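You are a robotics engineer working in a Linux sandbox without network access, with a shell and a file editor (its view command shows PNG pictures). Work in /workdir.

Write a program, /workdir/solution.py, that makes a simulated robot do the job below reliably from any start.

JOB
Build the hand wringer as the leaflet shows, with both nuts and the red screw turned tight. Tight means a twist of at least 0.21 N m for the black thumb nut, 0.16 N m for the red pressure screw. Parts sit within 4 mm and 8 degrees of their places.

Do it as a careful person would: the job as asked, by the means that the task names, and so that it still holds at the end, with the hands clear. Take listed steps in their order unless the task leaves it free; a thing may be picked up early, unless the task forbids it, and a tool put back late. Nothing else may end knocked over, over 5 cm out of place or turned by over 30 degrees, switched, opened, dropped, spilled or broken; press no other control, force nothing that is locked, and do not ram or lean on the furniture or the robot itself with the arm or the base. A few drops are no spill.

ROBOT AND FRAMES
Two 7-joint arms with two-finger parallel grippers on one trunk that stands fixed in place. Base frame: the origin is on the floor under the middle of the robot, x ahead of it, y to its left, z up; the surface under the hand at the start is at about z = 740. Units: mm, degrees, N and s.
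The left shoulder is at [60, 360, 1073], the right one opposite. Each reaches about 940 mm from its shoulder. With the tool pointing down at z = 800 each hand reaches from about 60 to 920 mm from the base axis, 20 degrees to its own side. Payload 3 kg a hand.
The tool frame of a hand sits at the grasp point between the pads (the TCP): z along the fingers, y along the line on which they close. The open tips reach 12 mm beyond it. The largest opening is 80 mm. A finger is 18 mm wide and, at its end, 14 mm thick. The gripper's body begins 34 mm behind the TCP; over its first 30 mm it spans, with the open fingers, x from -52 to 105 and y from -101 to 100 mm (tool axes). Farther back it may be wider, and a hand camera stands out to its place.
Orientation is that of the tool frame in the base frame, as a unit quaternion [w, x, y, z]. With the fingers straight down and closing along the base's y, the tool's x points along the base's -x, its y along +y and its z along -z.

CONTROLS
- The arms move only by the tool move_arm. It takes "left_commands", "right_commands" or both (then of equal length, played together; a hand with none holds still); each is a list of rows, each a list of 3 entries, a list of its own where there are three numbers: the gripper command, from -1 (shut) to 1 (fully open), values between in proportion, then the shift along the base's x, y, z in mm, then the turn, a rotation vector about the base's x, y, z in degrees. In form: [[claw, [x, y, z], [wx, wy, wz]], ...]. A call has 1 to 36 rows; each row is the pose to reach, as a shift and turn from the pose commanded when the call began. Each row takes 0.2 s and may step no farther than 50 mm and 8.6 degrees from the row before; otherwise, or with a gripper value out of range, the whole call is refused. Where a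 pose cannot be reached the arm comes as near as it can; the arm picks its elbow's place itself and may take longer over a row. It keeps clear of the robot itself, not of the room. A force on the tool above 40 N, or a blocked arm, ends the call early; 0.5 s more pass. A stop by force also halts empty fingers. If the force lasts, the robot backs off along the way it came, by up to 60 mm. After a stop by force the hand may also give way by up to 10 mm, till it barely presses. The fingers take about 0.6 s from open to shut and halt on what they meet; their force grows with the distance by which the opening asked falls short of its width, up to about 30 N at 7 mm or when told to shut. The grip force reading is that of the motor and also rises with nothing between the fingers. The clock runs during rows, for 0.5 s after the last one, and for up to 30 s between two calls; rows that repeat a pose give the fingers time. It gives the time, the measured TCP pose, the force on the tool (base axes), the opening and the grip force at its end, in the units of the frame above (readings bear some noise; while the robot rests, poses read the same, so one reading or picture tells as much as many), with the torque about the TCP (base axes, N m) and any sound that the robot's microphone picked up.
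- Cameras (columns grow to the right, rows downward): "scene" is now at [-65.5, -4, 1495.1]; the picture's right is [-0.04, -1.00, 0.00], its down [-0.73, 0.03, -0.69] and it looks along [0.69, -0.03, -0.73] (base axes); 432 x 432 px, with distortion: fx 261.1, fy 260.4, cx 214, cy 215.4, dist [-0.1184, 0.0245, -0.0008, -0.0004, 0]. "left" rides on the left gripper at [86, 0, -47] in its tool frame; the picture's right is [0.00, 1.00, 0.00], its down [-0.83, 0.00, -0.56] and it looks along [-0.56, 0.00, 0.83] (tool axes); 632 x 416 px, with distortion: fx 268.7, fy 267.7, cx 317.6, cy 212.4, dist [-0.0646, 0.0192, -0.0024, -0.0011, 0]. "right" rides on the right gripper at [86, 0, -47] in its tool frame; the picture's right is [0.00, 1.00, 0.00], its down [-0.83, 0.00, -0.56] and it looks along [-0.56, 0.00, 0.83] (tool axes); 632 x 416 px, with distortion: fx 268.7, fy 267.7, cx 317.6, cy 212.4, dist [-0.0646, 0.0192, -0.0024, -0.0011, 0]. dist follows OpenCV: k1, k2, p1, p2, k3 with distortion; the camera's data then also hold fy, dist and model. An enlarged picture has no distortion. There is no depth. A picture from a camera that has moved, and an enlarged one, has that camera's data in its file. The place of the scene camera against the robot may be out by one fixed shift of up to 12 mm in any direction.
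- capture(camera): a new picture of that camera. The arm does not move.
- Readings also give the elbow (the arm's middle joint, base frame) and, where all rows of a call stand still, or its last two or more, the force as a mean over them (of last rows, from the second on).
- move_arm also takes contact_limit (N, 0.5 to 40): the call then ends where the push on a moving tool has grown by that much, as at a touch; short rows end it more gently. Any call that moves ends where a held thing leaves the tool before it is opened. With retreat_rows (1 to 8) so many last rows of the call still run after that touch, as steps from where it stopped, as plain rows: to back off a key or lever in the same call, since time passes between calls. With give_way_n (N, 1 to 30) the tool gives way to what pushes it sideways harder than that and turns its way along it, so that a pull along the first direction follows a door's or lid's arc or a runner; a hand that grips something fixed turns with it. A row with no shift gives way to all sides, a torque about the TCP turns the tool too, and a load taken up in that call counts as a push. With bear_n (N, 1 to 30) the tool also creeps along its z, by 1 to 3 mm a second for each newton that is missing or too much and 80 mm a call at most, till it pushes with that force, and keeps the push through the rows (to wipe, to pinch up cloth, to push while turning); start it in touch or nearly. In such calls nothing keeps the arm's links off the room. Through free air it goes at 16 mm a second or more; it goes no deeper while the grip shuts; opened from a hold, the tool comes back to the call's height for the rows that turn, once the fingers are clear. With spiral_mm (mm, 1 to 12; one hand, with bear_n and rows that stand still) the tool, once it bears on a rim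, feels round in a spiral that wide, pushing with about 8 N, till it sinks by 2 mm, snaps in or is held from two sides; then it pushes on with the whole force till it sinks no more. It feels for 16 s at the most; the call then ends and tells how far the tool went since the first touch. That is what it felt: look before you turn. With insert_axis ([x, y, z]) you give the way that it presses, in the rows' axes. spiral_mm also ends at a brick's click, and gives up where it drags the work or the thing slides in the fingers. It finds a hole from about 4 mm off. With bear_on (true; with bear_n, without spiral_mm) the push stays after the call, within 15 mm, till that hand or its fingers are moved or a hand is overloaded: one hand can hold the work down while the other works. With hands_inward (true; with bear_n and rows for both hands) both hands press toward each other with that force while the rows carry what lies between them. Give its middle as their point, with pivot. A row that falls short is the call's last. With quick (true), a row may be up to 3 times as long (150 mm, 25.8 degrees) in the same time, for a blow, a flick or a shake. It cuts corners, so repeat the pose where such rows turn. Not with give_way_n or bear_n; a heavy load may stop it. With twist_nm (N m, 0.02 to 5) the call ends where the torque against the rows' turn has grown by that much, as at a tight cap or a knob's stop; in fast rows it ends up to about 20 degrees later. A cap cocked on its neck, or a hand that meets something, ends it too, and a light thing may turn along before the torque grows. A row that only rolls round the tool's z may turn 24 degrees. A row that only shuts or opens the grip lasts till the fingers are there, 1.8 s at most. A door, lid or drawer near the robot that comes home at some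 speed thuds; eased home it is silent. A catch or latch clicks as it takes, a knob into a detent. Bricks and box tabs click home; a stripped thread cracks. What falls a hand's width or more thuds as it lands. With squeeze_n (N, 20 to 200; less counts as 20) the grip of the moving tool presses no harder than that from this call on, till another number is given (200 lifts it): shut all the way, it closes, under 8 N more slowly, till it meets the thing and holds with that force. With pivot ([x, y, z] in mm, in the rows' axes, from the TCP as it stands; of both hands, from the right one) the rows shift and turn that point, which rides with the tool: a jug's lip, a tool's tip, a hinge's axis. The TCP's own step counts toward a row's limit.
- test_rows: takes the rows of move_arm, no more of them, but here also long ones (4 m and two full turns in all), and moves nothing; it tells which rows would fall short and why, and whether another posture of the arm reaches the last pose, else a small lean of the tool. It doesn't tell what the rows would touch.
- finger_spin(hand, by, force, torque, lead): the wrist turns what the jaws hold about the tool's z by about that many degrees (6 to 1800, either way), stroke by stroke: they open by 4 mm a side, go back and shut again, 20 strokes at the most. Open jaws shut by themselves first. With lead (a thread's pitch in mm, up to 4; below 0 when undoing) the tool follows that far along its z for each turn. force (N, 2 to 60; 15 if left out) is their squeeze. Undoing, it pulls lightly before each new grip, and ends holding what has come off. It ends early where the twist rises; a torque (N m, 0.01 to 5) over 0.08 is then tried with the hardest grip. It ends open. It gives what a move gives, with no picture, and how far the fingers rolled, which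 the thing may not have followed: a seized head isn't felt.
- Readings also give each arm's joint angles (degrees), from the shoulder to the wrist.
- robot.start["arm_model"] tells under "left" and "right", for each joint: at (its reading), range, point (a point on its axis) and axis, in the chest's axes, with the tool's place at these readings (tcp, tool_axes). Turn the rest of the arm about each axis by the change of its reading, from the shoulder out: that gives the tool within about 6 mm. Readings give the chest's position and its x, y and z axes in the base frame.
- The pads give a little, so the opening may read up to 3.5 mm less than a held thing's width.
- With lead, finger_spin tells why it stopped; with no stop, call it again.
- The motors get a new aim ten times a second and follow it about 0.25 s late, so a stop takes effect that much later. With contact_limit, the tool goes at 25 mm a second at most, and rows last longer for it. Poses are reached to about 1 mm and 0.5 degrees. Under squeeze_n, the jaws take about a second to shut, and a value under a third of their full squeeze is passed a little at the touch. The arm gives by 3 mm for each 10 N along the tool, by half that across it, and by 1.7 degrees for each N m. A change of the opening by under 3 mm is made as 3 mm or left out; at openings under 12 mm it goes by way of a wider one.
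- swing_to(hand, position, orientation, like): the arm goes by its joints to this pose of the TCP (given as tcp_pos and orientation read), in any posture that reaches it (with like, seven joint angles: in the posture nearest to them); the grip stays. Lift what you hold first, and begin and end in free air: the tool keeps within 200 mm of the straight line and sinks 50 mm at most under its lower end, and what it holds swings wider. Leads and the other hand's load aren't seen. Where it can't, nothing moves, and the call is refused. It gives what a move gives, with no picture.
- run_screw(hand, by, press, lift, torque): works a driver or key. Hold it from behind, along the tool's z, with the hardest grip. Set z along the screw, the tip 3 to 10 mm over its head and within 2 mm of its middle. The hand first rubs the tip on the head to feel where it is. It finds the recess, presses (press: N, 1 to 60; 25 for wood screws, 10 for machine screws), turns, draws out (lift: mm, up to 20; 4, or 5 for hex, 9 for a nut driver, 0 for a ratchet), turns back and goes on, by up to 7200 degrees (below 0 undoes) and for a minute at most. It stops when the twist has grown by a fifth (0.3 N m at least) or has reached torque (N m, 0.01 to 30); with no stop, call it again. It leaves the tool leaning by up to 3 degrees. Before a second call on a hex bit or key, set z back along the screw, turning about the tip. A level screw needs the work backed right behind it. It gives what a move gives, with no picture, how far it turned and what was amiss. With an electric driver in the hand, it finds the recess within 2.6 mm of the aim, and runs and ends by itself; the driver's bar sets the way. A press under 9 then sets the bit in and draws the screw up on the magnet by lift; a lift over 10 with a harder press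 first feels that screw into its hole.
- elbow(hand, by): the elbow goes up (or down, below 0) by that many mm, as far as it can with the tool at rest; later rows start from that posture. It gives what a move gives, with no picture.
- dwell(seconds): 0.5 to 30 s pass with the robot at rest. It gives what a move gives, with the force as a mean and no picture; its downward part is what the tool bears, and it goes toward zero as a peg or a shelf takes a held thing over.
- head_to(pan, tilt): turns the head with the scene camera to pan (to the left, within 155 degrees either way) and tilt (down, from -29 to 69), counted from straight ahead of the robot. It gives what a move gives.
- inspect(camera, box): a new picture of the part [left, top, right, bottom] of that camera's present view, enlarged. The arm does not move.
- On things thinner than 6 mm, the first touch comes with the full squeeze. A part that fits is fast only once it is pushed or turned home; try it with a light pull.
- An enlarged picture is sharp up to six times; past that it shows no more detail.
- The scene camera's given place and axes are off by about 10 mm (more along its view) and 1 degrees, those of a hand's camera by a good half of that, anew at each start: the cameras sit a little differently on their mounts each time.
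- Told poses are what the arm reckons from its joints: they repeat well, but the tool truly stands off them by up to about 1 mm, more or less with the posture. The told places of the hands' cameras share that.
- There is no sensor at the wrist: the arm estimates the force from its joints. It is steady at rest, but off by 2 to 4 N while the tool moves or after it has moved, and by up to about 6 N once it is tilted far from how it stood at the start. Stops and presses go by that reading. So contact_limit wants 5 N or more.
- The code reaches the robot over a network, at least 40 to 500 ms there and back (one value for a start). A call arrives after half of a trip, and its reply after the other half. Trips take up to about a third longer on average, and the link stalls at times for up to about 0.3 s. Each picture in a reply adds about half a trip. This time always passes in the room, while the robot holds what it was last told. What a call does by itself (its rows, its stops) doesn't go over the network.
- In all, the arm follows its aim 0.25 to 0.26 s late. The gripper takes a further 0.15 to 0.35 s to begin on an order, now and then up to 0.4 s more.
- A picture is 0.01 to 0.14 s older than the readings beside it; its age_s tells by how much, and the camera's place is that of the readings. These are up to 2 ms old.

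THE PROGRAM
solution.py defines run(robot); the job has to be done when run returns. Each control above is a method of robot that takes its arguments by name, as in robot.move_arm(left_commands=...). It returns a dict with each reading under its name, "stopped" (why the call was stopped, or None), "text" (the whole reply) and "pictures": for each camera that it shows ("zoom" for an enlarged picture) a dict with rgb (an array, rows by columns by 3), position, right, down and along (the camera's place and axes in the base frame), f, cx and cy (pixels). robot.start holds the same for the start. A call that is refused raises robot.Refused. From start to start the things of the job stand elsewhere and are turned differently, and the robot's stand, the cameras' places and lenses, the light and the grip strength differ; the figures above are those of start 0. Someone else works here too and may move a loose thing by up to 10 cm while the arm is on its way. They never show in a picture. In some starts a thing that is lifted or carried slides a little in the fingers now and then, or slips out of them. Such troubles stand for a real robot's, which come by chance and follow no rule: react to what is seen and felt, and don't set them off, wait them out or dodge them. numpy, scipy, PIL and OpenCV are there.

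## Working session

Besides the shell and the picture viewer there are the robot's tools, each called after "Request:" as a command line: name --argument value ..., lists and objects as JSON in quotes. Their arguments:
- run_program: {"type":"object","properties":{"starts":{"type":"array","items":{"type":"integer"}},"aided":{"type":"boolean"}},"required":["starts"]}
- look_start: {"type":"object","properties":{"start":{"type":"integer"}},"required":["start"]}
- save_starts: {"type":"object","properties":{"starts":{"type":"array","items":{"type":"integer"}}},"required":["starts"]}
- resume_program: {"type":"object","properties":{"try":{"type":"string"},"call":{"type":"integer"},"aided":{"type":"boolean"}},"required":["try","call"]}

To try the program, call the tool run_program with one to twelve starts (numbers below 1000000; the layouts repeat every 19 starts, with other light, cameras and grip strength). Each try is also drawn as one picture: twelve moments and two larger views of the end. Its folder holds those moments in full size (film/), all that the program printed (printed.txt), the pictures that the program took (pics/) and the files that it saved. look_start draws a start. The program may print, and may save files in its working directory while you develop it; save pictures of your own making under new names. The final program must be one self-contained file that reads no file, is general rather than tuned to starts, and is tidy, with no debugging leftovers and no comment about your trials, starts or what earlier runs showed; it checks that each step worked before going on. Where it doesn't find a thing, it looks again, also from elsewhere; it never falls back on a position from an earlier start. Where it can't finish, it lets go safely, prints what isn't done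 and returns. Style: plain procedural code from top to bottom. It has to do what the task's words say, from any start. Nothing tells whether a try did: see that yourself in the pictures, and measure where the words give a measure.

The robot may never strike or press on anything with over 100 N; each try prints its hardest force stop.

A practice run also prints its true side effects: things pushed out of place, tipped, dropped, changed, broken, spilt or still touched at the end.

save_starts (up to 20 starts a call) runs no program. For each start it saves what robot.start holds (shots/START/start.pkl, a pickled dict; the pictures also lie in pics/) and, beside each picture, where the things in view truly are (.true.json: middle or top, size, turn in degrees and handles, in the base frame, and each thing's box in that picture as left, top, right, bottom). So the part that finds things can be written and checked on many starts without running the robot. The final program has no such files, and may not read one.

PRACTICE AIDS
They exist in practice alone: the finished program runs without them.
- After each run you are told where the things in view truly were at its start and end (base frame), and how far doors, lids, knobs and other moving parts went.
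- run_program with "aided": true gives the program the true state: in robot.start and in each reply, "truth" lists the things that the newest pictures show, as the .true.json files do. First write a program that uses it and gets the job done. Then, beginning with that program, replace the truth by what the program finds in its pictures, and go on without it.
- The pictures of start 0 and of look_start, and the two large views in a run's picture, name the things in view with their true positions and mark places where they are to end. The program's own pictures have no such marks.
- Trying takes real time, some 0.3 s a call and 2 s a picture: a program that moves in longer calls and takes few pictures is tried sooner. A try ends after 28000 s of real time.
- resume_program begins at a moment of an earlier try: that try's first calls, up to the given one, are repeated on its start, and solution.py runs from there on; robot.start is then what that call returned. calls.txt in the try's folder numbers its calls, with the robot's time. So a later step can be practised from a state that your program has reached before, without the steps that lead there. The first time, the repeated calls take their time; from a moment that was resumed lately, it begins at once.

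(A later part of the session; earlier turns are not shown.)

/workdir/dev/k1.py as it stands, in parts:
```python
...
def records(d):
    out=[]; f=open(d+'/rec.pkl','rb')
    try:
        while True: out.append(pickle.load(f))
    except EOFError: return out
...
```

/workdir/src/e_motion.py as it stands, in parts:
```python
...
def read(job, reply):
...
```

```bash
cd /workdir && cut -c1-230 runs/019_start0/log.txt | grep -v elbow | tail -45
```

```text
 474.4 #286 insert True 41.5
 485.8 #292 look plain roller True [  1.3   1.  120.2   0.6   0.4 179.8] 0.81 1.4
 485.8 #292 DONE plain roller [1.7 0.3]
 496.3 #297 look bearing block True [ 85.2 340.2   1.3   0.   -0.    0.2] 0.68 1.3
 496.3 #297 plan bearing block left 5.0 w 13.4 27.4 pick [ 86.1 340.2  23.2   0.    7.5   0.2] put [   0.9 -127.   169.4   -0.     7.5    0. ] 0.2
 508.1 #302 grasp True 13.3 [ 84.6 340.5   1.3   0.   -0.   -0. ] 0.89
 516.9 #307   measure True [   1.7 -126.9  260.5   -0.6  -20.3   -1. ] tool in part [ 6.4 -0.9 19.8  0.8 27.7  0.7] 0.47 1.0
 516.9 #307 insert False 13.3
 528.1 #311   measure True [-197.6  200.6   43.9    5.8   19.5  -29.5] tool in part [ 1.3 -0.5 22.3 -0.1  7.5  0.5] 0.79 0.3
 535.3 #314 put down
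 547.2 #320 look bearing block True [-193.8  199.4    1.2    0.    -0.   -29.8] 0.79 1.3
 547.2 #320 plan bearing block left 5.0 w 13.4 27.4 pick [-193.   199.    23.1    2.     7.3  -29.8] put [   0.9 -127.   169.4   -0.     7.5    0. ] 0.3
 561.7 #326 grasp True 13.3 [-194.2  199.7    1.2    0.    -0.   -30. ] 0.81
 569.4 #331   measure True [  -0.3 -127.3  258.     0.2    0.    -0.9] tool in part [ 0.8 -0.6 23.2 -0.   7.4  1.1] 0.79 1.0
 572.6 #334   measure True [   1.6 -126.4  232.1   -0.3  -20.     0.2] tool in part [ 6.  -1.1 19.6  0.7 27.4  0.3] 0.5 1.1
 575.0 #337   measure True [  -2.  -126.8  228.1    0.4   20.1   -0.2] tool in part [-0.  -0.7 23.2 -0.2  7.4  0.6] 0.82 0.4
 576.8 #340   measure True [   1.3 -127.   232.    -0.8  -19.1    0.3] tool in part [ 6.2 -1.2 19.7  0.7 26.4  0.4] 0.49 1.1
 581.9 #344   measure True [  -1.8 -127.7  197.     0.4   19.3   -0.1] tool in part [-0.1 -0.8 22.9  0.1  7.2  0.6] 0.79 0.4
 583.7 #347   measure True [   2.9 -127.3  203.6   -1.8  -23.4    0.3] tool in part [ 5.6 -0.9 19.2  1.9 30.4  0.4] 0.44 1.0
 586.1 #350   measure True [  -2.9 -127.2  197.2    0.9   23.4   -0.2] tool in part [-0.6 -0.8 23.3  0.6  7.5  0.7] 0.84 0.4
 592.2 #354   measure True [   0.4 -127.1  146.3    0.4   -1.4   -0.1] tool in part [-0.2 -0.7 23.2  0.3  8.7  0.8] 0.73 1.0
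 592.2 #354 insert True 13.3
 608.8 #362 look bearing block True [   1.1 -127.9  126.5    0.    -0.    -0.3] 0.17 2.8
 608.8 #362 DONE bearing block [1.8 0.3]
 622.2 #368 look bearing block True [ 87.2 416.2   1.1   0.    0.  -43.4] 0.87 1.4
 622.2 #368 plan bearing block left 5.1 w 13.4 27.4 pick [ 87.8 415.6  23.    2.9   7.1 -43.3] put [ -0.9 127.  169.4 -11.8   0.  179.6] 0.2
 625.3 #370 grasp False 27.7 [ 87.2 416.2   1.1   0.    0.  -43.4] 0.03
 633.2 #375 look bearing block True [ 44.1 382.2   1.8   0.   -0.1 131.7] 0.04 2.9
 633.2 #375 plan bearing block left 5.1 w 13.4 27.4 pick [ 44.7 381.5  23.8   3.2   7.1 -48.2] put [ -0.9 127.  169.4 -11.8   0.  179.6] 0.3
 645.7 #379 grasp True 13.3 [ 43.6 382.7   1.8   0.    0.  -48.2] 0.83
 650.6 #381     move_arm left [547.0, 317.2, 967.9] F [2.0, 0.8, -0.8] o 0.0  stopped in row 11 (left hand): the held thing left the tool; the commanded pose is now the measured one
 655.1 #383     swing_to left [40.1, -52.9, -40.7, 134.5, -31.2, 90.6, -47.7] 
 660.6 #385 insert False 0.0
 700.2 #407 stock 9.6 [('bearing b', [26.0, 320.0, 13.0]), ('red sprin', [85.0, 225.0, -2.0]), ('red sprin', [85.0, 281.0, -3.0]), ('pressure ', [-90.0, -260.0, 5.0]), ('top bar', [-90.0, -342.0, 6.0]), ('thumb nut', [86.0, -246.0
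 724.3 #414 look bearing block True [ 26.  319.5  12.1  69.8 -68.3 -67.9] 0.77 1.0
 724.3 #414 plan bearing block left 35.8 w 41.6 55.6 pick [   9.4  319.1   17.7   68.3    0.4 -164.9] put [ -0.  132.6 164.2 -35.2 -35.2 -84.9] 0.2
 737.1 #419 grasp True 42.0 [ 27.2 319.   12.1 -68.8 -70.3  70.6] 0.96
 741.6 #421     move_arm left [524.8, 320.1, 1040.9] F [-0.2, -0.4, -2.4] o 0.0  stopped in row 9 (left hand): the held thing left the tool; the commanded pose is now the measured one
 746.2 #424 TRAVEL FAILED left [ 514.89  133.14 1023.85  100.79  100.83  -41.81] [ 516.8   211.6  1031.1   132.23   65.73    9.24]
 746.2 #424 insert False 0.0
 752.3 #430 TRAVEL FAILED left [ 342.2   320.24 1042.98   -0.   -173.81   -0.  ] [ 503.1   216.4  1041.9   128.31   72.92    8.77]
 755.6 #434 TRAVEL FAILED left [ 449.68  358.39 1059.57 -116.88 -116.88  -19.75] [ 500.4   220.   1047.5   127.67   74.38    9.7 ]
 758.8 #438 TRAVEL FAILED left [ 507.26  330.6  1036.27 -176.73  -15.46  -21.99] [ 500.    220.5  1049.6   128.24   73.52   10.33]
 762.1 #442 TRAVEL FAILED left [ 400.    480.   1100.     90.    155.88   -0.  ] [ 499.9   220.8  1051.7   128.24   73.52   10.33]
 764.3 #444 end cpu 217.855221146
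```

```bash
cd /workdir && cat /tmp/s2a.txt /tmp/s2b.txt | cut -c1-520
```

```text
0 gutter 0.75(0.10) 3/t2(0) | roller 0.70(0.70) 5/t79(78) | board 0.95(0.20) 1/t0(0) | board 0.95(0.20) 1/t0(0) | roller 0.78(0.29) 1/t0(2) | block 0.65(0.26) 3/t3(0) | block 0.64(0.26) 2/t1(0) | spring 0.87(0.20) 3/t2(0) | spring 0.80(0.20) 3/t2(0) | beam 0.56(0.06) 3/t0(0) | bar 0.78(0.22) 2/t0(0) | nut 0.73(0.32) 2/t1(0) | nut 0.68(0.32) 3/t1(0) | screw 0.78(0.38) 3/t7(0) | holder 0.80(0.13) 3/t1(0) 216
1 gutter 0.94(0.16) 2/t1(0) | roller 0.77(0.76) 4/t79(78) | board 0.97(0.33) 1/t0(0) | board 0.97(0.33) 1/t0(0) | roller 0.85(0.28) 2/t0(2) | block 0.77(0.32) 4/t21(24) | block 0.72(0.32) 2/t4(0) | spring 0.94(0.31) 3/t1(0) | spring 0.93(0.31) 2/t1(0) | beam 0.60(0.06) 2/t0(0) | bar 0.79(0.18) 2/t0(0) | nut 0.81(0.02) 2/t2(0) | nut 0.76(0.02) 2/t1(0) | screw 0.77(0.29) 3/t4(0) | holder 0.57(-0.10) ? 307
3 gutter 0.94(0.14) 3/t0(0) | roller 0.74(0.74) 5/t79(78) | board 0.99(0.04) 1/t0(0) | board 0.97(0.04) 1/t0(0) | roller 0.90(0.25) 1/t0(2) | block 0.70(0.25) 1/t4(0) | block 0.65(0.25) 1/t5(0) | spring 0.93(0.12) 1/t1(0) | spring 0.93(0.12) 1/t1(0) | beam 0.59(0.05) 3/t0(0) | bar 0.80(0.04) 3/t0(0) | nut 0.78(0.08) 2/t2(0) | nut 0.67(0.08) 3/t1(0) | screw 0.68(0.29) 3/t6(0) | holder 0.79(0.11) 3/t0(0) 180
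5 gutter 0.96(0.19) 2/t0(0) | roller 0.77(0.77) 6/t79(78) | board 0.96(0.17) 2/t0(0) | board 0.96(0.17) 2/t0(0) | roller 0.83(0.19) 1/t0(2) | block 0.67(0.26) 1/t2(0) | block 0.61(0.26) 2/t5(0) | spring 0.85(0.16) 2/t1(0) | spring 0.77(0.16) 1/t2(0) | beam 0.57(0.07) 2/t0(0) | bar 0.81(0.19) 2/t0(0) | nut 0.84(0.08) 2/t1(0) | nut 0.73(0.08) 2/t1(0) | screw 0.76(0.28) 5/t91(90) | holder 0.99(-0.01) 2/t0(0) 153
6 gutter 0.93(0.16) 3/t1(0) | roller 0.73(0.73) 5/t79(78) | board 0.96(0.09) 2/t0(0) | board 0.95(0.09) 2/t0(0) | roller 0.87(0.24) 1/t0(2) | block 0.70(0.26) 1/t2(0) | block 0.61(0.26) 1/t4(0) | spring 0.95(0.12) 1/t2(0) | spring 0.87(0.12) 1/t2(0) | beam 0.67(0.09) 3/t0(0) | bar 0.81(0.06) 3/t0(0) | nut 0.84(0.07) 3/t1(0) | nut 0.79(0.07) 3/t2(0) | screw 0.79(0.28) 8/t88(90) | holder 0.97(-0.20) ? 183
8 gutter 0.93(0.08) 2/t1(0) | roller 0.78(0.78) 5/t79(78) | board 0.98(0.16) 1/t0(0) | board 0.95(0.16) 1/t0(0) | roller 0.87(0.37) 2/t0(2) | block 0.72(0.34) 3/t3(0) | block 0.62(0.34) 3/t9(0) | spring 0.96(0.20) 2/t2(0) | spring 0.95(0.20) 3/t2(0) | beam 0.67(0.04) 2/t0(0) | bar 0.81(0.10) 2/t0(0) | nut 0.83(0.33) 2/t0(0) | nut 0.78(0.33) 2/t2(0) | screw 0.86(0.22) 2/t88(90) | holder 0.99(0.03) 2/t0(0) 136
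9 gutter 0.96(0.11) 2/t0(0) | roller 0.79(0.78) 5/t79(78) | board 0.96(0.10) 2/t0(0) | board 0.95(0.10) 2/t0(0) | roller 0.90(0.17) 2/t0(2) | block 0.73(0.24) 2/t2(0) | block 0.66(0.24) 1/t6(0) | spring 0.95(0.12) 2/t87(90) | spring 0.90(0.12) 2/t2(0) | beam 0.64(0.11) 2/t0(0) | bar 0.79(0.18) 2/t0(0) | nut 0.80(0.05) 2/t0(0) | nut 0.68(0.05) 2/t2(0) | screw 0.73(0.26) 2/t6(0) | holder 0.74(-0.15) 2/t0(0) 214
10 gutter 0.96(0.16) 2/t0(0) | roller 0.79(0.79) 6/t79(78) | board 0.98(0.07) 3/t0(0) | board 0.97(0.07) 3/t0(0) | roller 0.84(0.24) 2/t0(2) | block 0.71(0.27) 2/t3(0) | block 0.62(0.27) 2/t8(0) | spring 0.88(0.19) 2/t1(0) | spring 0.83(0.19) 2/t2(0) | beam 0.60(0.07) 2/t0(0) | bar 0.80(0.14) 2/t0(0) | nut 0.87(0.09) 2/t1(0) | nut 0.82(0.09) 2/t2(0) | screw 0.85(0.29) 2/t5(0) | holder 0.50(0.10) 2/t0(0) 304
14 gutter 0.99(0.15) 2/t0(0) | roller 0.76(0.76) 5/t79(78) | board 0.98(0.18) 1/t0(0) | board 0.96(0.18) 1/t0(0) | roller 0.86(0.22) 1/t0(2) | block 0.85(0.28) 4/t24(27) | block 0.70(0.28) 2/t3(0) | spring 0.96(0.11) 1/t1(0) | spring 0.94(0.11) 2/t2(0) | beam 0.69(0.10) 2/t0(0) | bar 0.81(0.05) 2/t0(0) | nut 0.75(0.14) 2/t1(0) | nut 0.70(0.14) 2/t2(0) | screw 0.86(0.22) 9/t70(71) | holder 0.87(0.12) 2/t1(0) 178
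15 gutter 0.95(0.19) 2/t0(0) | roller 0.76(0.75) 5/t79(78) | board 0.97(0.10) 1/t0(0) | board 0.95(0.10) 2/t0(0) | roller 0.84(0.19) 1/t0(2) | block 0.71(0.25) 2/t1(0) | block 0.67(0.25) 1/t3(0) | spring 0.88(0.27) 2/t2(0) | spring 0.84(0.27) 3/t2(0) | beam 0.59(0.07) 2/t0(0) | bar 0.81(0.21) 2/t0(0) | nut 0.84(0.16) 2/t2(0) | nut 0.71(0.16) 2/t1(0) | screw 0.71(0.28) 3/t89(90) | holder 0.99(0.01) ? 153
16 gutter 0.92(0.17) 2/t0(0) | roller 0.75(0.75) 5/t79(78) | board 0.96(0.32) 1/t0(0) | board 0.96(0.32) 2/t0(0) | roller 0.86(0.22) 1/t0(2) | block 0.63(0.26) 1/t5(0) | block 0.57(0.26) 1/t7(0) | spring 0.94(0.41) 3/t2(0) | spring 0.81(0.41) 2/t3(0) | beam 0.70(0.14) 2/t0(0) | bar 0.79(0.19) 3/t0(0) | nut 0.89(0.12) 2/t1(0) | nut 0.76(0.12) 3/t2(0) | screw 0.82(0.28) 5/t86(90) | holder 0.82(-0.01) 3/t1(0) 185
18 gutter 0.96(0.11) 3/t0(0) | roller 0.77(0.76) 4/t79(78) | board 0.99(0.16) 1/t0(0) | board 0.96(0.16) 1/t0(0) | roller 0.88(0.20) 2/t0(2) | block 0.75(0.21) 1/t3(0) | block 0.72(0.21) 2/t8(0) | spring 0.91(0.22) 2/t0(0) | spring 0.83(0.22) 3/t2(0) | beam 0.53(0.07) 3/t0(0) | bar 0.80(0.16) 3/t0(0) | nut 0.86(0.03) 2/t1(0) | nut 0.77(0.03) 3/t1(0) | screw 0.67(0.22) 6/t92(90) | holder 0.98(0.11) 3/t0(0) 133
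```

```bash
cd /workdir && cut -c1-200 runs/019_start2/log.txt | grep -v "elbow\|  measure" | sed 's/  */ /g' | awk 'NR>5' | cut -c1-150
```

```text
 127.0 #53 look drip gutter True [ -91.3 -435.5 -0.2 1.3 -0.2 -90.3] 0.44 1.9
 127.0 #53 plan drip gutter right 1.2 w 56 70 pick [ -76.6 -435.8 20. 0.7 -0.9 -0.3] put [ 0. 15. 31. 0. -0. 90.] 0.2
 143.5 #59 grasp True 55.7 [ -92.2 -435.2 -0.2 1.3 -0.2 -89.9] 0.96
 171.7 #78 insert True 55.7
 188.4 #86 look drip gutter True [ 0.3 0.1 12.3 -0.1 -1.2 0.3] 0.69 1.3
 188.4 #86 DONE drip gutter [1.3 1.2]
 201.7 #92 look crank roller True [-149.9 15.4 22.1 -0. 77.7 -0. ] 0.59 3.7
 201.7 #92 plan crank roller left 3.2 w 42 56 pick [-150.2 15.4 25.1 4.9 -5. -89.9] put [ -0.2 -0. 81. 3.1 -3.1 -90. ] 0.3
 223.2 #99 grasp True 41.5 [-150.1 18.2 22.1 -0.1 77.7 0. ] 0.83
 257.2 #127 insert True 41.5
 277.9 #136 look crank roller True [-0.8 -1.7 78.4 -0.1 18.7 0. ] 0.7 4.4
 277.9 #136 plan crank roller left 1.8 w 42 56 pick [ 0.2 -1.7 81.3 -14.8 14.5 -89.1] put [ -0. -0. 81. -0. -0. -90.] 0.4
 303.1 #144 grasp True 41.5 [-0.9 0.6 78.4 -0.1 18.7 0. ] 0.95
 305.0 #145 move_arm left [514.7, -48.6, 829.0] F [0.3, 1.7, -0.3] o 41.5 stopped in row 3 (left hand): the force on the tool changed by as much as wa
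 327.9 #156 look crank roller True [-0.6 -2. 78.3 -0.2 11.6 0.2] 0.78 4.3
 327.9 #156 plan crank roller left 1.5 w 42 56 pick [ -0. -2. 81.2 -9.3 9. -89.5] put [ -0. -0. 81. -0. -0. -90.] 0.3
 351.4 #163 grasp True 41.5 [-0.6 -0. 78.3 -0.2 11.6 0.1] 0.96
 353.0 #164 move_arm left [514.7, -49.0, 829.3] F [1.8, 1.4, 0.5] o 41.5 stopped in row 2 (left hand): the force on the tool changed by as much as was
 374.4 #174 look crank roller True [ 0.4 -2.1 78.6 -0.1 11.8 0.1] 0.83 4.1
 374.4 #174 plan crank roller left 1.5 w 42 56 pick [ 1. -2.1 81.5 -9.3 9.1 -89.5] put [ -0. -0. 81. -0. -0. -90.] 0.3
 398.0 #182 grasp True 41.5 [ 0.6 0.3 78.6 -0.1 11.8 0. ] 0.98
 399.7 #183 move_arm left [515.5, -48.5, 829.5] F [2.1, -0.9, 0.9] o 41.5 stopped in row 2 (left hand): the force on the tool changed by as much as wa
 421.1 #193 look crank roller True [-0.4 -1.7 78.4 -0.2 -7.2 0.1] 0.74 1.8
 421.1 #193 plan crank roller left 1.2 w 42 56 pick [ -0.6 -1.7 81.4 2.4 -2.7 -89.8] put [ 0.2 0. 81. -3.1 3.1 -90. ] 0.4
 442.3 #201 grasp True 41.5 [-0.5 -0.4 78.4 -0.2 -7.2 0.1] 0.99
 443.5 #202 move_arm left [514.5, -48.9, 829.6] F [2.6, 2.3, -0.8] o 41.5 stopped in row 1 (left hand): the force on the tool changed by as much as wa
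 456.4 #209 look crank roller True [ -0.4 -0.9 78.1 -0.2 -11. -0. ] 0.79 1.1
 456.4 #209 plan crank roller left 1.4 w 42 56 pick [ -0.5 -0.9 81.1 2.2 -2.5 -90. ] put [ 0.4 -0. 81. -6.3 6.3 -89.8] 0.3
 473.1 #216 grasp True 41.5 [ -0.9 -0.3 78.1 -0.2 -11. -0. ] 0.94
 492.6 #225 look crank roller True [-0.7 -1.6 78.3 -0.2 -0.5 0.1] 0.77 1.4
 492.6 #225 DONE crank roller [1.7 0.6]
 505.9 #230 look apron board True [-95.6 396.8 6.5 -0.2 -0.3 90.1] 0.96 1.3
 505.9 #230 plan apron board left 1.5 w 49.7 63.7 pick [-95.6 396.8 20.5 0. -0.3 0.1] put [ 62. -0. 99. -0. -0. -90.] 0.3
 520.7 #235 grasp True 49.6 [-96.9 397.2 6.5 0.3 -0.2 -90. ] 0.98
 546.9 #254 insert True 49.6
 562.0 #261 look apron board True [ 61.8 -0.4 85.7 -0.3 0.1 -179.6] 0.79 1.2
 562.0 #261 DONE apron board [0.8 0.4]
 571.3 #265 look apron board True [-95.5 314.7 6.1 -0. -0.1 90. ] 1.0 1.2
 571.3 #265 plan apron board left 1.6 w 49.7 63.7 pick [-95.5 314.6 20.1 0. -0.1 0. ] put [-62. -0. 99. -0. -0. -90.] 0.3
 585.2 #270 grasp True 49.6 [-94.9 315.2 6.1 0.1 -0. -90. ] 0.99
 610.8 #289 insert True 49.6
 624.8 #296 look apron board True [-62.5 -0.2 85.6 -0.6 -0.1 179.7] 0.83 1.4
 624.8 #296 DONE apron board [0.8 0.5]
 638.0 #302 look plain roller True [-89.2 226. 22.2 0.1 0. 90. ] 0.64 2.4
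 638.0 #302 plan plain roller left 2.7 w 42 56 pick [-119.2 226.1 25.3 0.1 -0. 180. ] put [ 0. -30. 123. -0. -0. -90.] 0.4
 656.5 #308 grasp True 41.5 [-88. 225.9 22.2 0.1 0. 89.9] 0.91
 687.4 #333 insert True 41.5
 699.9 #339 look plain roller True [ 0.9 1.6 120.7 0.5 0.5 180. ] 0.67 1.4
 699.9 #339 DONE plain roller [2. 0.3]
 712.0 #344 look bearing block True [ 85. 340.4 1.6 0. 0. 0.1] 0.73 1.3
 712.0 #344 plan bearing block left 5.1 w 13.4 27.4 pick [ 86. 340.4 23.5 0. 7.5 0.1] put [ 0.9 -127. 169.4 -0. 7.5 -0. ] 0.2
 718.0 #347 grasp False 27.8 [ 85. 340.4 1.6 0. 0. 0.1] 0.01
 734.3 #355 look bearing block False [ 85. 340.4 1.6 0. 0. 0.1] 0.04 6.2
 775.6 #374 stock 9.0 [('bearing b', [23.0, 348.0, 3.0]), ('bearing b', [85.0, 401.0, 2.0]), ('red sprin', [85.0, 280.0, -0.0]), ('red sprin', [84.0, 
 800.6 #381 look bearing block True [ 23.4 348.1 1.6 0. 0. -0.8] 0.74 1.0
 800.6 #381 plan bearing block left 5.1 w 13.4 27.4 pick [ 24.3 348.1 23.5 0.1 7.5 -0.8] put [ 0.9 -127. 169.4 -0. 7.5 -0. ] 0.2
 814.5 #386 grasp True 13.3 [ 23.2 348.7 1.6 0. 0. -0.9] 0.86
 851.1 #414 insert True 13.3
 873.3 #424 look bearing block True [ -1.2 -127.8 126.8 0. 0. -0.2] 0.76 1.5
 873.3 #424 DONE bearing block [1.9 0.2]
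 889.5 #431 look bearing block True [ 84.8 400. 1.8 0. 0. -0.1] 0.74 1.4
 889.5 #431 plan bearing block left 5.1 w 13.4 27.4 pick [ 85.7 400. 23.7 0. 7.5 -0.1] put [ -0.9 127. 169.4 -11.8 0. 179.6] 0.2
 904.5 #437 grasp True 13.3 [ 84.6 400.4 1.8 0. 0. -0.3] 0.73
 935.0 #458 insert True 13.3
 951.2 #465 look bearing block True [ -0.4 127.7 127.4 -0. 0. -179.5] 0.69 1.4
 951.2 #465 DONE bearing block [2.1 0.5]
 962.5 #470 look red spring True [ 84.7 280.4 1.6 0. 0. 86.6] 1.0 1.3
 962.5 #470 plan red spring left 2.6 w 21.5 35.5 pick [ 85.6 279.8 24.5 2.3 7.8 -33.3] put [ 1.1 -127. 170.4 -0. 8. -0. ] 1.0
 975.7 #475 grasp True 21.2 [ 84.6 280.6 1.6 0. 0. -33.5] 0.99
 984.9 #480 insert False 21.2
1000.6 #486 move_arm left [314.4, -60.2, 774.1] F [3.0, 0.4, 0.4] o 21.2 stopped in row 11 (left hand): the force on the tool changed by as much as wa
1004.2 #488 put down
1012.5 #492 look red spring True [-192.8 2.8 1.7 0. 0. -48.5] 0.18 1.4
1012.5 #492 plan red spring right 2.6 w 21.5 35.5 pick [-191.8 3.2 24.6 -1.8 7.9 26.5] put [ 1.1 -126.7 170.4 -1. 8. 15. ] 1.3
1034.4 #500 grasp True 21.2 [-193.3 1.9 1.7 0. 0. 26.5] 0.98
1041.8 #504 insert False 21.2
1058.6 #510 move_arm right [317.4, 155.7, 773.1] F [0.9, 1.1, 0.9] o 21.2 stopped in row 13 (right hand): the force on the tool changed by as much as 
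1061.9 #512 put down
1070.9 #517 look red spring True [-190. 192.7 1.4 0. -0. 113. ] 0.96 1.0
1070.9 #517 plan red spring left 2.6 w 21.5 35.5 pick [-189.1 192.1 24.3 2.6 7.8 -36.9] put [ 1.1 -127. 170.4 -0. 8. -0. ] 1.0
1092.2 #525 grasp True 21.2 [-190.1 193. 1.4 0. 0. -36.8] 0.99
1102.8 #531 insert False 21.2
1119.8 #537 move_arm left [316.5, -53.9, 773.3] F [1.7, -0.1, 1.2] o 21.2 stopped in row 13 (left hand): the force on the tool changed by as much as w
1123.3 #539 put down
1132.8 #544 look red spring True [-190.2 8.7 1.9 -0. 0. -124.5] 0.97 1.1
1132.8 #544 plan red spring right 2.6 w 21.5 35.5 pick [-189.2 9.2 24.8 -1.8 7.9 25.5] put [ 1.1 -126.7 170.4 -1. 8. 15. ] 1.1
1153.7 #552 grasp True 21.2 [-190.9 8.2 1.9 0. 0. 25.5] 0.91
1161.0 #556 insert False 21.2
1177.3 #562 move_arm right [317.3, 156.2, 773.7] F [1.5, 0.9, 2.3] o 21.2 stopped in row 12 (right hand): the force on the tool changed by as much as 
1180.7 #564 put down
1190.2 #569 look red spring True [-190.9 193.5 1.1 -0. 0. -91.1] 0.2 1.6
1190.2 #569 plan red spring left 2.6 w 21.5 35.5 pick [-190.1 192.7 24. 3.2 7.6 -46. ] put [ 1.1 -127. 170.4 -0. 8. -0. ] 1.5
1212.7 #577 grasp True 20.9 [-190.7 193.9 1.1 0. 0. -45.8] 1.0
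1223.5 #583 insert False 20.9
1250.6 #592 put down
1260.7 #596 look red spring True [-206.4 199.2 1.5 0. 0. -11.4] 0.99 0.9
1260.7 #596 plan red spring left 2.6 w 21.5 35.5 pick [-205.6 198.4 24.4 2.9 7.7 -41.4] put [ 1.1 -127. 170.4 -0. 8. -0. ] 0.9
1274.7 #601 grasp True 21.2 [-206.5 199.4 1.5 0. 0. -41.5] 0.94
1286.2 #608 insert False 21.2
1301.6 #614 move_arm left [314.0, -59.7, 773.7] F [2.9, 0.7, 0.4] o 21.2 stopped in row 10 (left hand): the force on the tool changed by as much as wa
1305.0 #616 put down
1313.3 #620 look red spring True [-194.2 1.5 1.3 0. 0. 42.1] 0.17 1.3
1313.3 #620 plan red spring right 2.5 w 21.5 35.5 pick [-193.2 2. 24.2 -1.9 7.9 27. ] put [ 1.1 -126.7 170.4 -1. 8. 15. ] 1.1
1334.2 #628 grasp True 21.2 [-194.4 0.9 1.3 0. 0. 26.7] 0.96
1341.4 #632 insert False 21.2
1357.2 #638 move_arm right [314.4, 160.1, 774.0] F [0.4, 1.1, 3.6] o 21.2 stopped in row 11 (right hand): the force on the tool changed by as much as 
1360.7 #640 put down
1369.4 #645 look red spring True [-193.4 197.7 1.5 0. -0. 132.1] 0.2 1.3
1369.4 #645 plan red spring left 2.6 w 21.5 35.5 pick [-192.7 196.8 24.4 3.4 7.6 -47.8] put [ 1.1 -127. 170.4 -0. 8. -0. ] 1.1
1390.2 #652 grasp True 20.6 [-193.2 198.3 1.5 0. 0. -47.6] 0.98
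1418.6 #674 move_arm left [520.5, -176.5, 928.9] F [2.7, 0.6, 0.9] o 20.6 stopped in row 2 (left hand): the force on the tool changed by as much as wa
1420.5 #675 move_arm left [520.9, -177.9, 918.8] F [2.1, 0.0, 0.7] o 20.6 stopped in row 5 (left hand): the force on the tool changed by as much as wa
1426.3 #684 insert True 20.6
1441.8 #691 look red spring True [ -0.3 -127.7 146.8 0. 0. 2. ] 0.93 1.5
1441.8 #691 DONE red spring [1.5 0. ]
1455.4 #697 look red spring True [ 84.8 225.3 1.4 -0. 0. -171.2] 0.97 1.5
1455.4 #697 plan red spring left 6.4 w 21.5 35.5 pick [ 83.3 224.1 24.2 17.2 6.1 -140.3] put [ 1.9 126.5 170.3 1.8 13.9 -14.9] 1.3
1469.9 #702 grasp True 21.2 [ 85. 225. 1.4 -0. 0. -141.4] 1.0
1480.2 #707 insert False 21.2
1498.0 #715 put down
1512.2 #723 look red spring True [-194.7 -0.2 1.7 0. 0. -31.5] 0.94 1.3
1512.2 #723 plan red spring right 2.7 w 21.5 35.5 pick [-193.7 0.3 24.6 -2. 7.9 28.4] put [ -1.1 127.3 170.4 -11.5 1.5 164.6] 1.6
1533.3 #731 grasp True 20.9 [-195.3 -1.1 1.7 0. 0. 28.3] 0.97
1545.1 #737 insert False 20.9
1562.9 #745 put down
1574.1 #752 look red spring True [-194.2 198.1 1.3 0. 0. 88.1] 0.99 1.4
1574.1 #752 plan red spring left 2.6 w 21.5 35.5 pick [-193.4 197.3 24.2 3.3 7.6 -46.8] put [ -1.1 127.3 170.4 -11.5 1.5 164.6] 1.6
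1595.9 #760 grasp True 21.2 [-194.2 198.7 1.3 0. 0. -46.3] 0.98
1622.5 #780 insert True 21.2
1639.3 #787 look red spring True [ -0.7 127.3 147.1 0. -0. 169.7] 0.83 1.5
1639.3 #787 DONE red spring [1.7 0. ]
1656.0 #794 look pressure beam True [ -88.9 -259.9 5.2 0.2 0.4 90.1] 0.56 2.5
1656.0 #794 plan pressure beam right 1.2 w 42 56 pick [ -88.8 -259.9 16.2 -0.2 0.4 0.1] put [ -0. -0. 180.5 0. -0. 90. ] 0.2
1673.4 #800 grasp True 41.8 [ -87.6 -260.3 5.2 -0.4 0.2 -90.2] 0.94
1702.0 #827 insert True 41.8
1714.4 #833 look pressure beam True [ 1.2 -1.3 169.2 0.2 0. -0. ] 0.72 1.3
1714.4 #833 DONE pressure beam [1.8 0.2]
1725.0 #838 look top bar True [ -90. -342.4 6.4 -0. 0.2 90. ] 0.87 1.1
1725.0 #838 plan top bar right 0.5 w 59 73 pick [ -90. -342.3 18.4 -0.1 0.1 -0. ] put [ -0. 0. 208. 0. -0. 90.] 0.2
1736.0 #842 move_arm right [424.8, -391.9, 765.8] F [0.8, 1.7, 1.7] o 58.9 stopped in row 1 (right hand): the force on the tool passed its limit at 50
1736.0 #842 grasp True 58.9 [ -90.4 -342.5 6.4 -0.2 -0. -90.1] 0.79
1754.2 #856 insert True 58.9
1768.0 #863 look top bar True [ 0.6 0.1 196.5 -0.1 0.1 -0.1] 0.77 1.5
1768.0 #863 DONE top bar [0.8 0.2]
1784.1 #870 look thumb nut True [ 84.8 -280.5 0.6 0. 0. 4.2] 0.69 1.2
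1784.1 #870 plan thumb nut right 3.7 w 27.5 41.5 pick [ 87.5 -281. 17.7 1.9 20. -10.7] put [ 19.9 125.6 234. 26.1 7. -148. ] 0.7
1805.4 #876 grasp True 26.7 [ 84.6 -280.3 0.6 0. 0. -10.6] 0.61
1831.6 #893 move_arm right [534.5, 76.9, 983.1] F [1.3, 2.2, 1.2] o 26.7 stopped in row 4 (right hand): the force on the tool changed by as much as wa
1831.6 #895 insert True 26.7
1845.1 #901 look thumb nut True [ 22.6 127.4 218.8 -0. 0. -152.2] 0.76 1.3
1858.8 #906 grasp True 26.7 [ 22.6 127.3 218.8 0. -0. 177.4] 0.83
1900.2 #907 finger_spin right [537.2, 78.4, 979.7] F [0.8, 1.6, 1.3] o 41.8 720.0 
1950.4 #908 finger_spin right [537.7, 78.3, 977.0] F [0.7, 1.6, 0.6] o 41.8 720.0 
2001.1 #909 finger_spin right [537.1, 78.3, 975.1] F [0.2, 2.1, 1.0] o 41.8 720.0 
2062.0 #910 finger_spin right [537.6, 79.5, 973.6] F [1.3, 1.6, 1.1] o 41.5 720.0 
2065.1 #912 tighten False
2073.8 #917 look thumb nut True [ 22.7 127.6 212.8 0. -0. 174.5] 0.72 1.8
2085.9 #922 grasp True 27.3 [ 22.6 127.3 212.8 0. -0. 174.1] 0.81
2118.6 #923 finger_spin right [537.7, 78.4, 975.3] F [2.0, 0.1, 0.8] o 42.6 342.0 the twist at the wrist rose to the torque asked for
2121.6 #925 tighten True
2139.6 #933 look thumb nut True [ 22.8 127.4 212.8 0. -0. 174.7] 0.72 3.1
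2139.6 #933 DONE thumb nut [1.1 0. ]
2158.8 #941 look thumb nut True [ 99.7 -373.7 0.7 0. 0. -0.1] 0.77 1.0
2158.8 #941 plan thumb nut right 4.1 w 27.5 41.5 pick [ 100.9 -373. 18. -2.6 9.8 29.8] put [ -23.6 -127.4 234.4 14.4 1.9 -164.4] 0.6
2176.8 #947 grasp True 27.0 [ 99.4 -373.7 0.7 0. 0. 29.9] 0.63
2198.7 #965 insert True 26.7
2212.1 #972 look thumb nut True [ -22.4 -128.8 219. -0. 0. -158. ] 0.76 0.9
2223.3 #976 grasp True 27.3 [ -22.5 -128.9 219. 0. -0. 156.8] 0.68
2264.7 #977 finger_spin right [492.3, -177.7, 979.2] F [0.5, 1.0, 0.4] o 42.6 720.0 
2315.6 #978 finger_spin right [492.9, -178.0, 976.5] F [2.0, 1.2, 1.5] o 42.3 720.0 
2365.8 #979 finger_spin right [492.8, -177.8, 974.3] F [-0.5, 0.0, -0.5] o 42.6 720.0 
2407.4 #980 finger_spin right [492.8, -177.5, 973.9] F [1.3, -0.7, 0.4] o 42.9 354.0 the twist at the wrist rose to the torque asked for
2410.5 #982 tighten True
2418.4 #986 look thumb nut True [ -22.4 -128.8 212.9 0. 0. 2.1] 0.72 2.2
2418.4 #986 DONE thumb nut [2. 0.]
2433.6 #993 look pressure screw True [ 80.2 -431.1 3.7 0. 0. 89.8] 0.72 1.3
2433.6 #993 plan pressure screw right 0.3 w 39 53 pick [ 80.2 -431.1 61.7 0. 0. 29.8] put [ 0.7 0.2 250. 0.1 0.2 119.9] 0.5
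2447.8 #998 grasp True 38.9 [ 79.9 -430.2 3.6 0. 0. 29.6] 0.74
2464.5 #1007 move_arm right [514.9, -49.1, 998.1] F [1.2, -1.1, 1.6] o 38.6 stopped in row 11 (right hand): the force on the tool changed by as much a
2464.5 #1009 insert True 38.6
2479.0 #1016 look pressure screw True [ 1. -1.2 191.8 0. -0. 119.9] 0.77 3.4
2496.6 #1021 grasp True 38.9 [ 0.1 -0.4 191.8 0. -0. 174.6] 0.53
2539.6 #1022 finger_spin right [515.8, -49.6, 993.7] F [0.8, -0.1, 2.3] o 60.0 720.0 
2600.9 #1023 finger_spin right [515.4, -49.4, 989.5] F [-0.2, 0.2, 0.4] o 60.0 671.0 the twist at the wrist rose to the torque asked for
2604.4 #1025 tighten True
2612.3 #1029 look pressure screw True [ 1.1 -0.4 184. -0. 0. -176.2] 0.76 3.0
2612.3 #1029 DONE pressure screw [1.3 0. ]
2622.9 #1033 end cpu 338.441097438
```

```bash
cd /workdir && L(){ sed 's/  */ /g' runs/$1/log.txt | cut -c1-170; }; L 019_start2 | awk '$1>970 && $1<1062'; echo; L 019_start12 | grep -v "elbow\|measure\|plan\|grasp True\|put down" | awk 'NR>5' | cut -c1-130 | head -75
```

```text
 975.7 #475 grasp True 21.2 [ 84.6 280.6 1.6 0. 0. -33.5] 0.99
 984.9 #480 measure True [ 6. -125.9 243.6 -0.5 -44.5 -0.2] tool in part [ 7.3 -0.5 14.6 0.5 52.4 0.4] 0.47 0.4
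 984.9 #480 insert False 21.2
 996.5 #483 elbow left [58.5, 30.3, 10.2, 119.0, -40.2, 66.2, -22.7] 
 996.5 #485 measure True [-194.4 3.1 61.6 -10.4 -4.9 -120. ] tool in part [10.2 0.1 -0.6 1.3 50.4 0.8] 0.36 0.3
1000.6 #486 move_arm left [314.4, -60.2, 774.1] F [3.0, 0.4, 0.4] o 21.2 stopped in row 11 (left hand): the force on the tool changed by as much as was asked; the command
1004.2 #488 put down
1012.5 #492 look red spring True [-192.8 2.8 1.7 0. 0. -48.5] 0.18 1.4
1012.5 #492 plan red spring right 2.6 w 21.5 35.5 pick [-191.8 3.2 24.6 -1.8 7.9 26.5] put [ 1.1 -126.7 170.4 -1. 8. 15. ] 1.3
1021.1 #494 elbow left [-18.2, -34.9, -1.2, 147.5, -0.6, 67.5, -78.7] 
1026.3 #496 elbow right [13.2, 7.2, 34.9, 149.7, -2.5, 31.7, 23.8] 
1034.4 #500 grasp True 21.2 [-193.3 1.9 1.7 0. 0. 26.5] 0.98
1041.8 #504 measure True [ 7. -124.4 243.6 5.3 -42.9 14.3] tool in part [ 6.1 -1. 15.6 0.7 51.3 0.3] 0.45 0.5
1041.8 #504 insert False 21.2
1053.9 #507 elbow right [65.0, 41.9, 7.9, 96.9, -34.4, 74.5, -28.8] 
1053.9 #509 measure True [-195.2 201.8 52.9 12. -6. 119.6] tool in part [ 5.5 -0.6 10.9 -0.1 50.4 -0. ] 0.53 0.4
1058.6 #510 move_arm right [317.4, 155.7, 773.1] F [0.9, 1.1, 0.9] o 21.2 stopped in row 13 (right hand): the force on the tool changed by as much as was asked; the comma
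1061.9 #512 put down

 140.3 #56 look drip gutter True [ -89.7 -435.1 -0.4 0.3 0.4 -90. ] 0.74 2.4
 179.5 #78 insert True 55.9
 197.9 #86 look drip gutter True [-0.4 0.7 11.8 0.1 -1. 0. ] 0.69 1.2
 197.9 #86 DONE drip gutter [1.3 1. ]
 214.2 #93 look crank roller True [-150. 15.6 22.4 -0. 77.8 0. ] 0.59 3.8
 238.0 #101 move_arm left [361.0, -31.2, 820.2] F [0.1, -1.6, -1.0] o 31.5 stopped in row 7 (left hand): the held thing left the t
 277.6 #121 stock 21.3 [('crank rol', [-150.0, 15.0, 21.0]), ('apron boa', [-95.0, 397.0, 6.0]), ('apron boa', [-95.0, 315.0, 6.0]
 313.7 #127 look crank roller True [-150.4 15.5 22.4 0.6 90.5 -0.6] 0.65 1.2
 370.1 #161 move_arm left [514.0, -46.0, 844.4] F [0.9, -0.8, -7.2] o 41.4 stopped in row 18 (left hand): the force on the tool ch
 382.5 #171 move_arm left [514.0, -45.5, 857.0] F [1.1, -1.3, -5.8] o 41.4 stopped in row 14 (left hand): the force on the tool ch
 397.4 #185 insert True 41.4
 418.8 #194 look crank roller True [ 0.1 0.3 78. -0.2 1.3 0. ] 0.8 1.8
 418.8 #194 DONE crank roller [0.3 1.3]
 433.5 #200 look apron board True [-95.6 314.6 5.9 -0.3 -0.2 90.1] 0.98 1.2
 474.8 #224 insert True 49.4
 490.0 #231 look apron board True [ 63. -1. 85.4 -0.2 0.1 -179.8] 0.82 1.4
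 490.0 #231 DONE apron board [1.4 0.2]
 500.9 #236 look apron board True [-95.4 396.9 6.7 -0.1 -0.2 90. ] 0.97 1.2
 539.9 #257 insert True 49.4
 555.7 #265 look apron board True [-62.3 -0.4 85.7 -0.7 0. 179.8] 0.78 1.4
 555.7 #265 DONE apron board [0.8 0.5]
 569.2 #271 look plain roller True [-90. 225.8 21.9 0.1 -0. 90. ] 0.88 1.3
 625.5 #306 insert True 41.4
 638.8 #312 look plain roller True [ 0.1 2.3 119.9 -0.2 0.3 179.6] 0.73 1.4
 638.8 #312 DONE plain roller [2.3 0.4]
 650.9 #317 look bearing block True [ 84.8 340.4 1.5 0.1 0. 0.1] 0.1 2.5
 699.7 #350 insert True 13.3
 723.0 #360 look bearing block True [ -0.4 -127.4 126.5 0. 0. -0.6] 0.81 1.7
 723.0 #360 DONE bearing block [1.2 0.6]
 738.3 #366 look bearing block True [ 84.8 399.9 1.1 0.1 0. 0. ] 0.73 1.2
 784.5 #396 insert True 13.3
 800.8 #403 look bearing block True [ 1. 127.8 127. -0.1 0.1 -179.5] 0.14 2.1
 800.8 #403 DONE bearing block [1.9 0.5]
 815.0 #409 look red spring True [ 84.8 225.6 1. 0.1 -0.1 176.6] 0.98 0.9
 859.5 #440 insert True 21.3
 875.2 #447 look red spring True [ 2.3 -128. 145.3 0.1 0. 2.7] 0.9 1.2
 875.2 #447 DONE red spring [2.5 0.1]
 891.9 #454 look red spring True [ 84.2 279.8 0.9 0.1 0. 2.7] 0.91 1.3
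 912.7 #462 move_arm left [601.5, 231.2, 967.5] F [-0.3, -1.9, -1.2] o 0.0 stopped in row 5 (left hand): the held thing left the t
 918.1 #464 swing_to left [46.2, -57.3, -43.2, 134.0, -35.5, 93.8, -43.4] 
 924.8 #466 insert False 0.0
 969.4 #488 stock 3.8 [('red sprin', [87.0, 280.0, -0.0]), ('pressure ', [-90.0, -260.0, 5.0]), ('top bar', [-90.0, -342.0, 6.0]),
 990.0 #495 look red spring True [ 86.8 280.1 1. 0.1 0. -0. ] 0.76 1.1
1015.6 #505 insert False 21.3
1030.8 #510 move_arm left [320.4, 150.2, 772.2] F [0.2, -0.3, -0.2] o 21.3 stopped in row 14 (left hand): the force on the tool ch
1045.4 #518 look red spring True [-194.8 198.8 1.2 0. 0.1 -56.5] 0.7 1.1
1073.8 #529 insert False 20.5
1089.1 #534 move_arm left [319.4, 150.4, 771.7] F [0.7, -1.8, -0.5] o 20.5 stopped in row 14 (left hand): the force on the tool ch
1104.9 #543 look red spring True [-195.5 199.1 1. 0. 0.1 -62.3] 0.81 1.3
1147.5 #567 insert True 21.3
1164.1 #574 look red spring True [ -1.3 127. 146.6 -8.8 -4.2 -176.6] 0.78 1.7
1184.6 #581 move_arm left [515.1, 75.4, 916.5] F [-6.2, -3.6, 0.9] o 21.7 stopped in row 3 (left hand): the force on the tool chan
1199.4 #588 look red spring True [ -2.7 128. 146.2 -9.1 -2.2 -145.4] 0.88 1.1
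1235.8 #602 look red spring True [ -1.9 126. 146.5 -9.7 -5.6 -172.9] 0.73 1.5
1256.6 #609 move_arm left [514.1, 75.4, 916.6] F [-0.9, 0.0, 0.0] o 22.0 stopped in row 5 (left hand): the force on the tool chang
1270.8 #616 look red spring True [ -4. 126.6 146.6 -9.5 -1.8 -139.6] 0.72 1.5
1288.1 #621 move_arm left [513.8, 77.7, 934.4] F [-1.2, -1.3, 0.0] o 35.0 stopped in row 16 (left hand): the force on the tool cha
1291.3 #623 grasp False 35.0 [ -2.9 126. 146.6 -10. -4.7 -169.9] 0.48
1302.6 #628 look red spring True [ -4.2 126.6 146.5 -10.5 -5.4 -173.3] 0.7 1.3
1324.6 #636 move_arm right [513.4, 78.7, 933.5] F [-0.1, -0.6, 0.1] o 35.7 stopped in row 16 (right hand): the force on the tool c
1327.8 #638 grasp False 35.7 [ -4. 126.5 146.5 -10.7 -5.3 -174.5] 0.74
1337.7 #643 end cpu 259.939668392
```

```bash
cd /workdir && cat > dev/calls.py <<'EOF'
exec(open('/workdir/dev/k1.py').read().split("if sys.argv[0]")[0])
R=records('/workdir/runs/'+sys.argv[1])
for i in range(int(sys.argv[2]),int(sys.argv[3])+1):
    name,k,r=R[i]; h=k.get('hand') or ('left' if 'left_commands' in k else 'right' if 'right_commands' in k else None)
    if h is None: print(i,name,k); continue
    rows=k.get(h+'_commands')
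    print(i,name,h[0],(len(rows),round(rows[-1][0]*40+40),np.round(rows[-1][1],1).tolist(),np.round(rows[-1][2],1).tolist()) if rows else '',*[f'{a[:5]}={b}' for a,b in k.items() if a in('contact_limit','by')],r[h+'_tcp_pos'],np.round(r[h+'_joint angles']).astype(int).tolist() if len(sys.argv)>4 else '',r[h+'_contact_force'],r[h+'_opening'],(r['stopped'] or '')[:90])
    if len(sys.argv)>5: print('      ',r['text'].split('head pan')[1][20:400])
EOF
python3 dev/calls.py 019_start0 420 428 j t
```

```text
420 move_arm l (7, 0, [-0.0, 0.3, 55.0], [0.0, -0.0, 0.0]) [524.9, 319.9, 820.1] [-33, 19, 34, 144, -161, 26, -23] [-1.4, 1.6, -3.7] 42.0 
       
421 move_arm l (14, 0, [0.0, 0.0, 349.9], [0.0, -0.0, 0.0]) [524.8, 320.1, 1040.9] [-30, -14, 31, 136, -163, -11, -10] [-0.2, -0.4, -2.4] 0.0 stopped in row 9 (left hand): the held thing left the tool; the commanded pose is now the 
       
heard: thud
stopped in row 9 (left hand): the held thing left the tool; the commanded pose is now the measured one
422 move_arm l (20, 0, [-9.9, -187.0, -17.0], [-69.9, 67.9, 67.7]) [518.7, 216.8, 1029.9] [-60, 13, 71, 119, -164, -33, 46] [0.2, 1.0, -1.7] 0.0 
       
423 move_arm l (6, 0, [0.0, 0.0, 140.1], [-0.0, -0.0, 0.0]) [517.6, 216.7, 1034.1] [-62, 12, 72, 120, -162, -33, 45] [0.4, -0.6, -0.9] 0.0 
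       
424 move_arm l (11, 0, [-2.7, -83.6, -10.2], [-26.3, 41.4, 24.5]) [516.8, 211.6, 1031.1] [-61, 13, 71, 120, -162, -33, 46] [0.3, -0.6, -1.3] 0.0 
       
425 move_arm l (1, 42, [0.0, 0.0, 0.0], [0.0, 0.0, 0.0]) [517.3, 211.8, 1031.2] [-60, 13, 71, 120, -162, -33, 46] [0.1, -0.9, -1.4] 42.1 
       
426 move_arm l (7, 42, [-23.8, 16.4, 46.8], [-0.0, -0.0, -0.0]) [513.1, 213.6, 1036.6] [-67, 14, 78, 120, -164, -33, 48] [0.1, -0.9, -2.2] 42.1 
       
427 move_arm l (6, 80, [0.0, 0.0, 133.4], [-0.0, -0.0, 0.0]) [512.5, 213.1, 1040.4] [-69, 13, 79, 121, -162, -33, 48] [-0.6, -0.5, -1.1] 80.0 
       
428 move_arm l (20, 80, [-162.2, 102.0, 2.5], [-3.1, 43.8, 117.3]) [508.0, 214.9, 1039.5] [-72, 13, 83, 122, -164, -33, 52] [0.8, -1.0, -0.9] 80.0 
       
```

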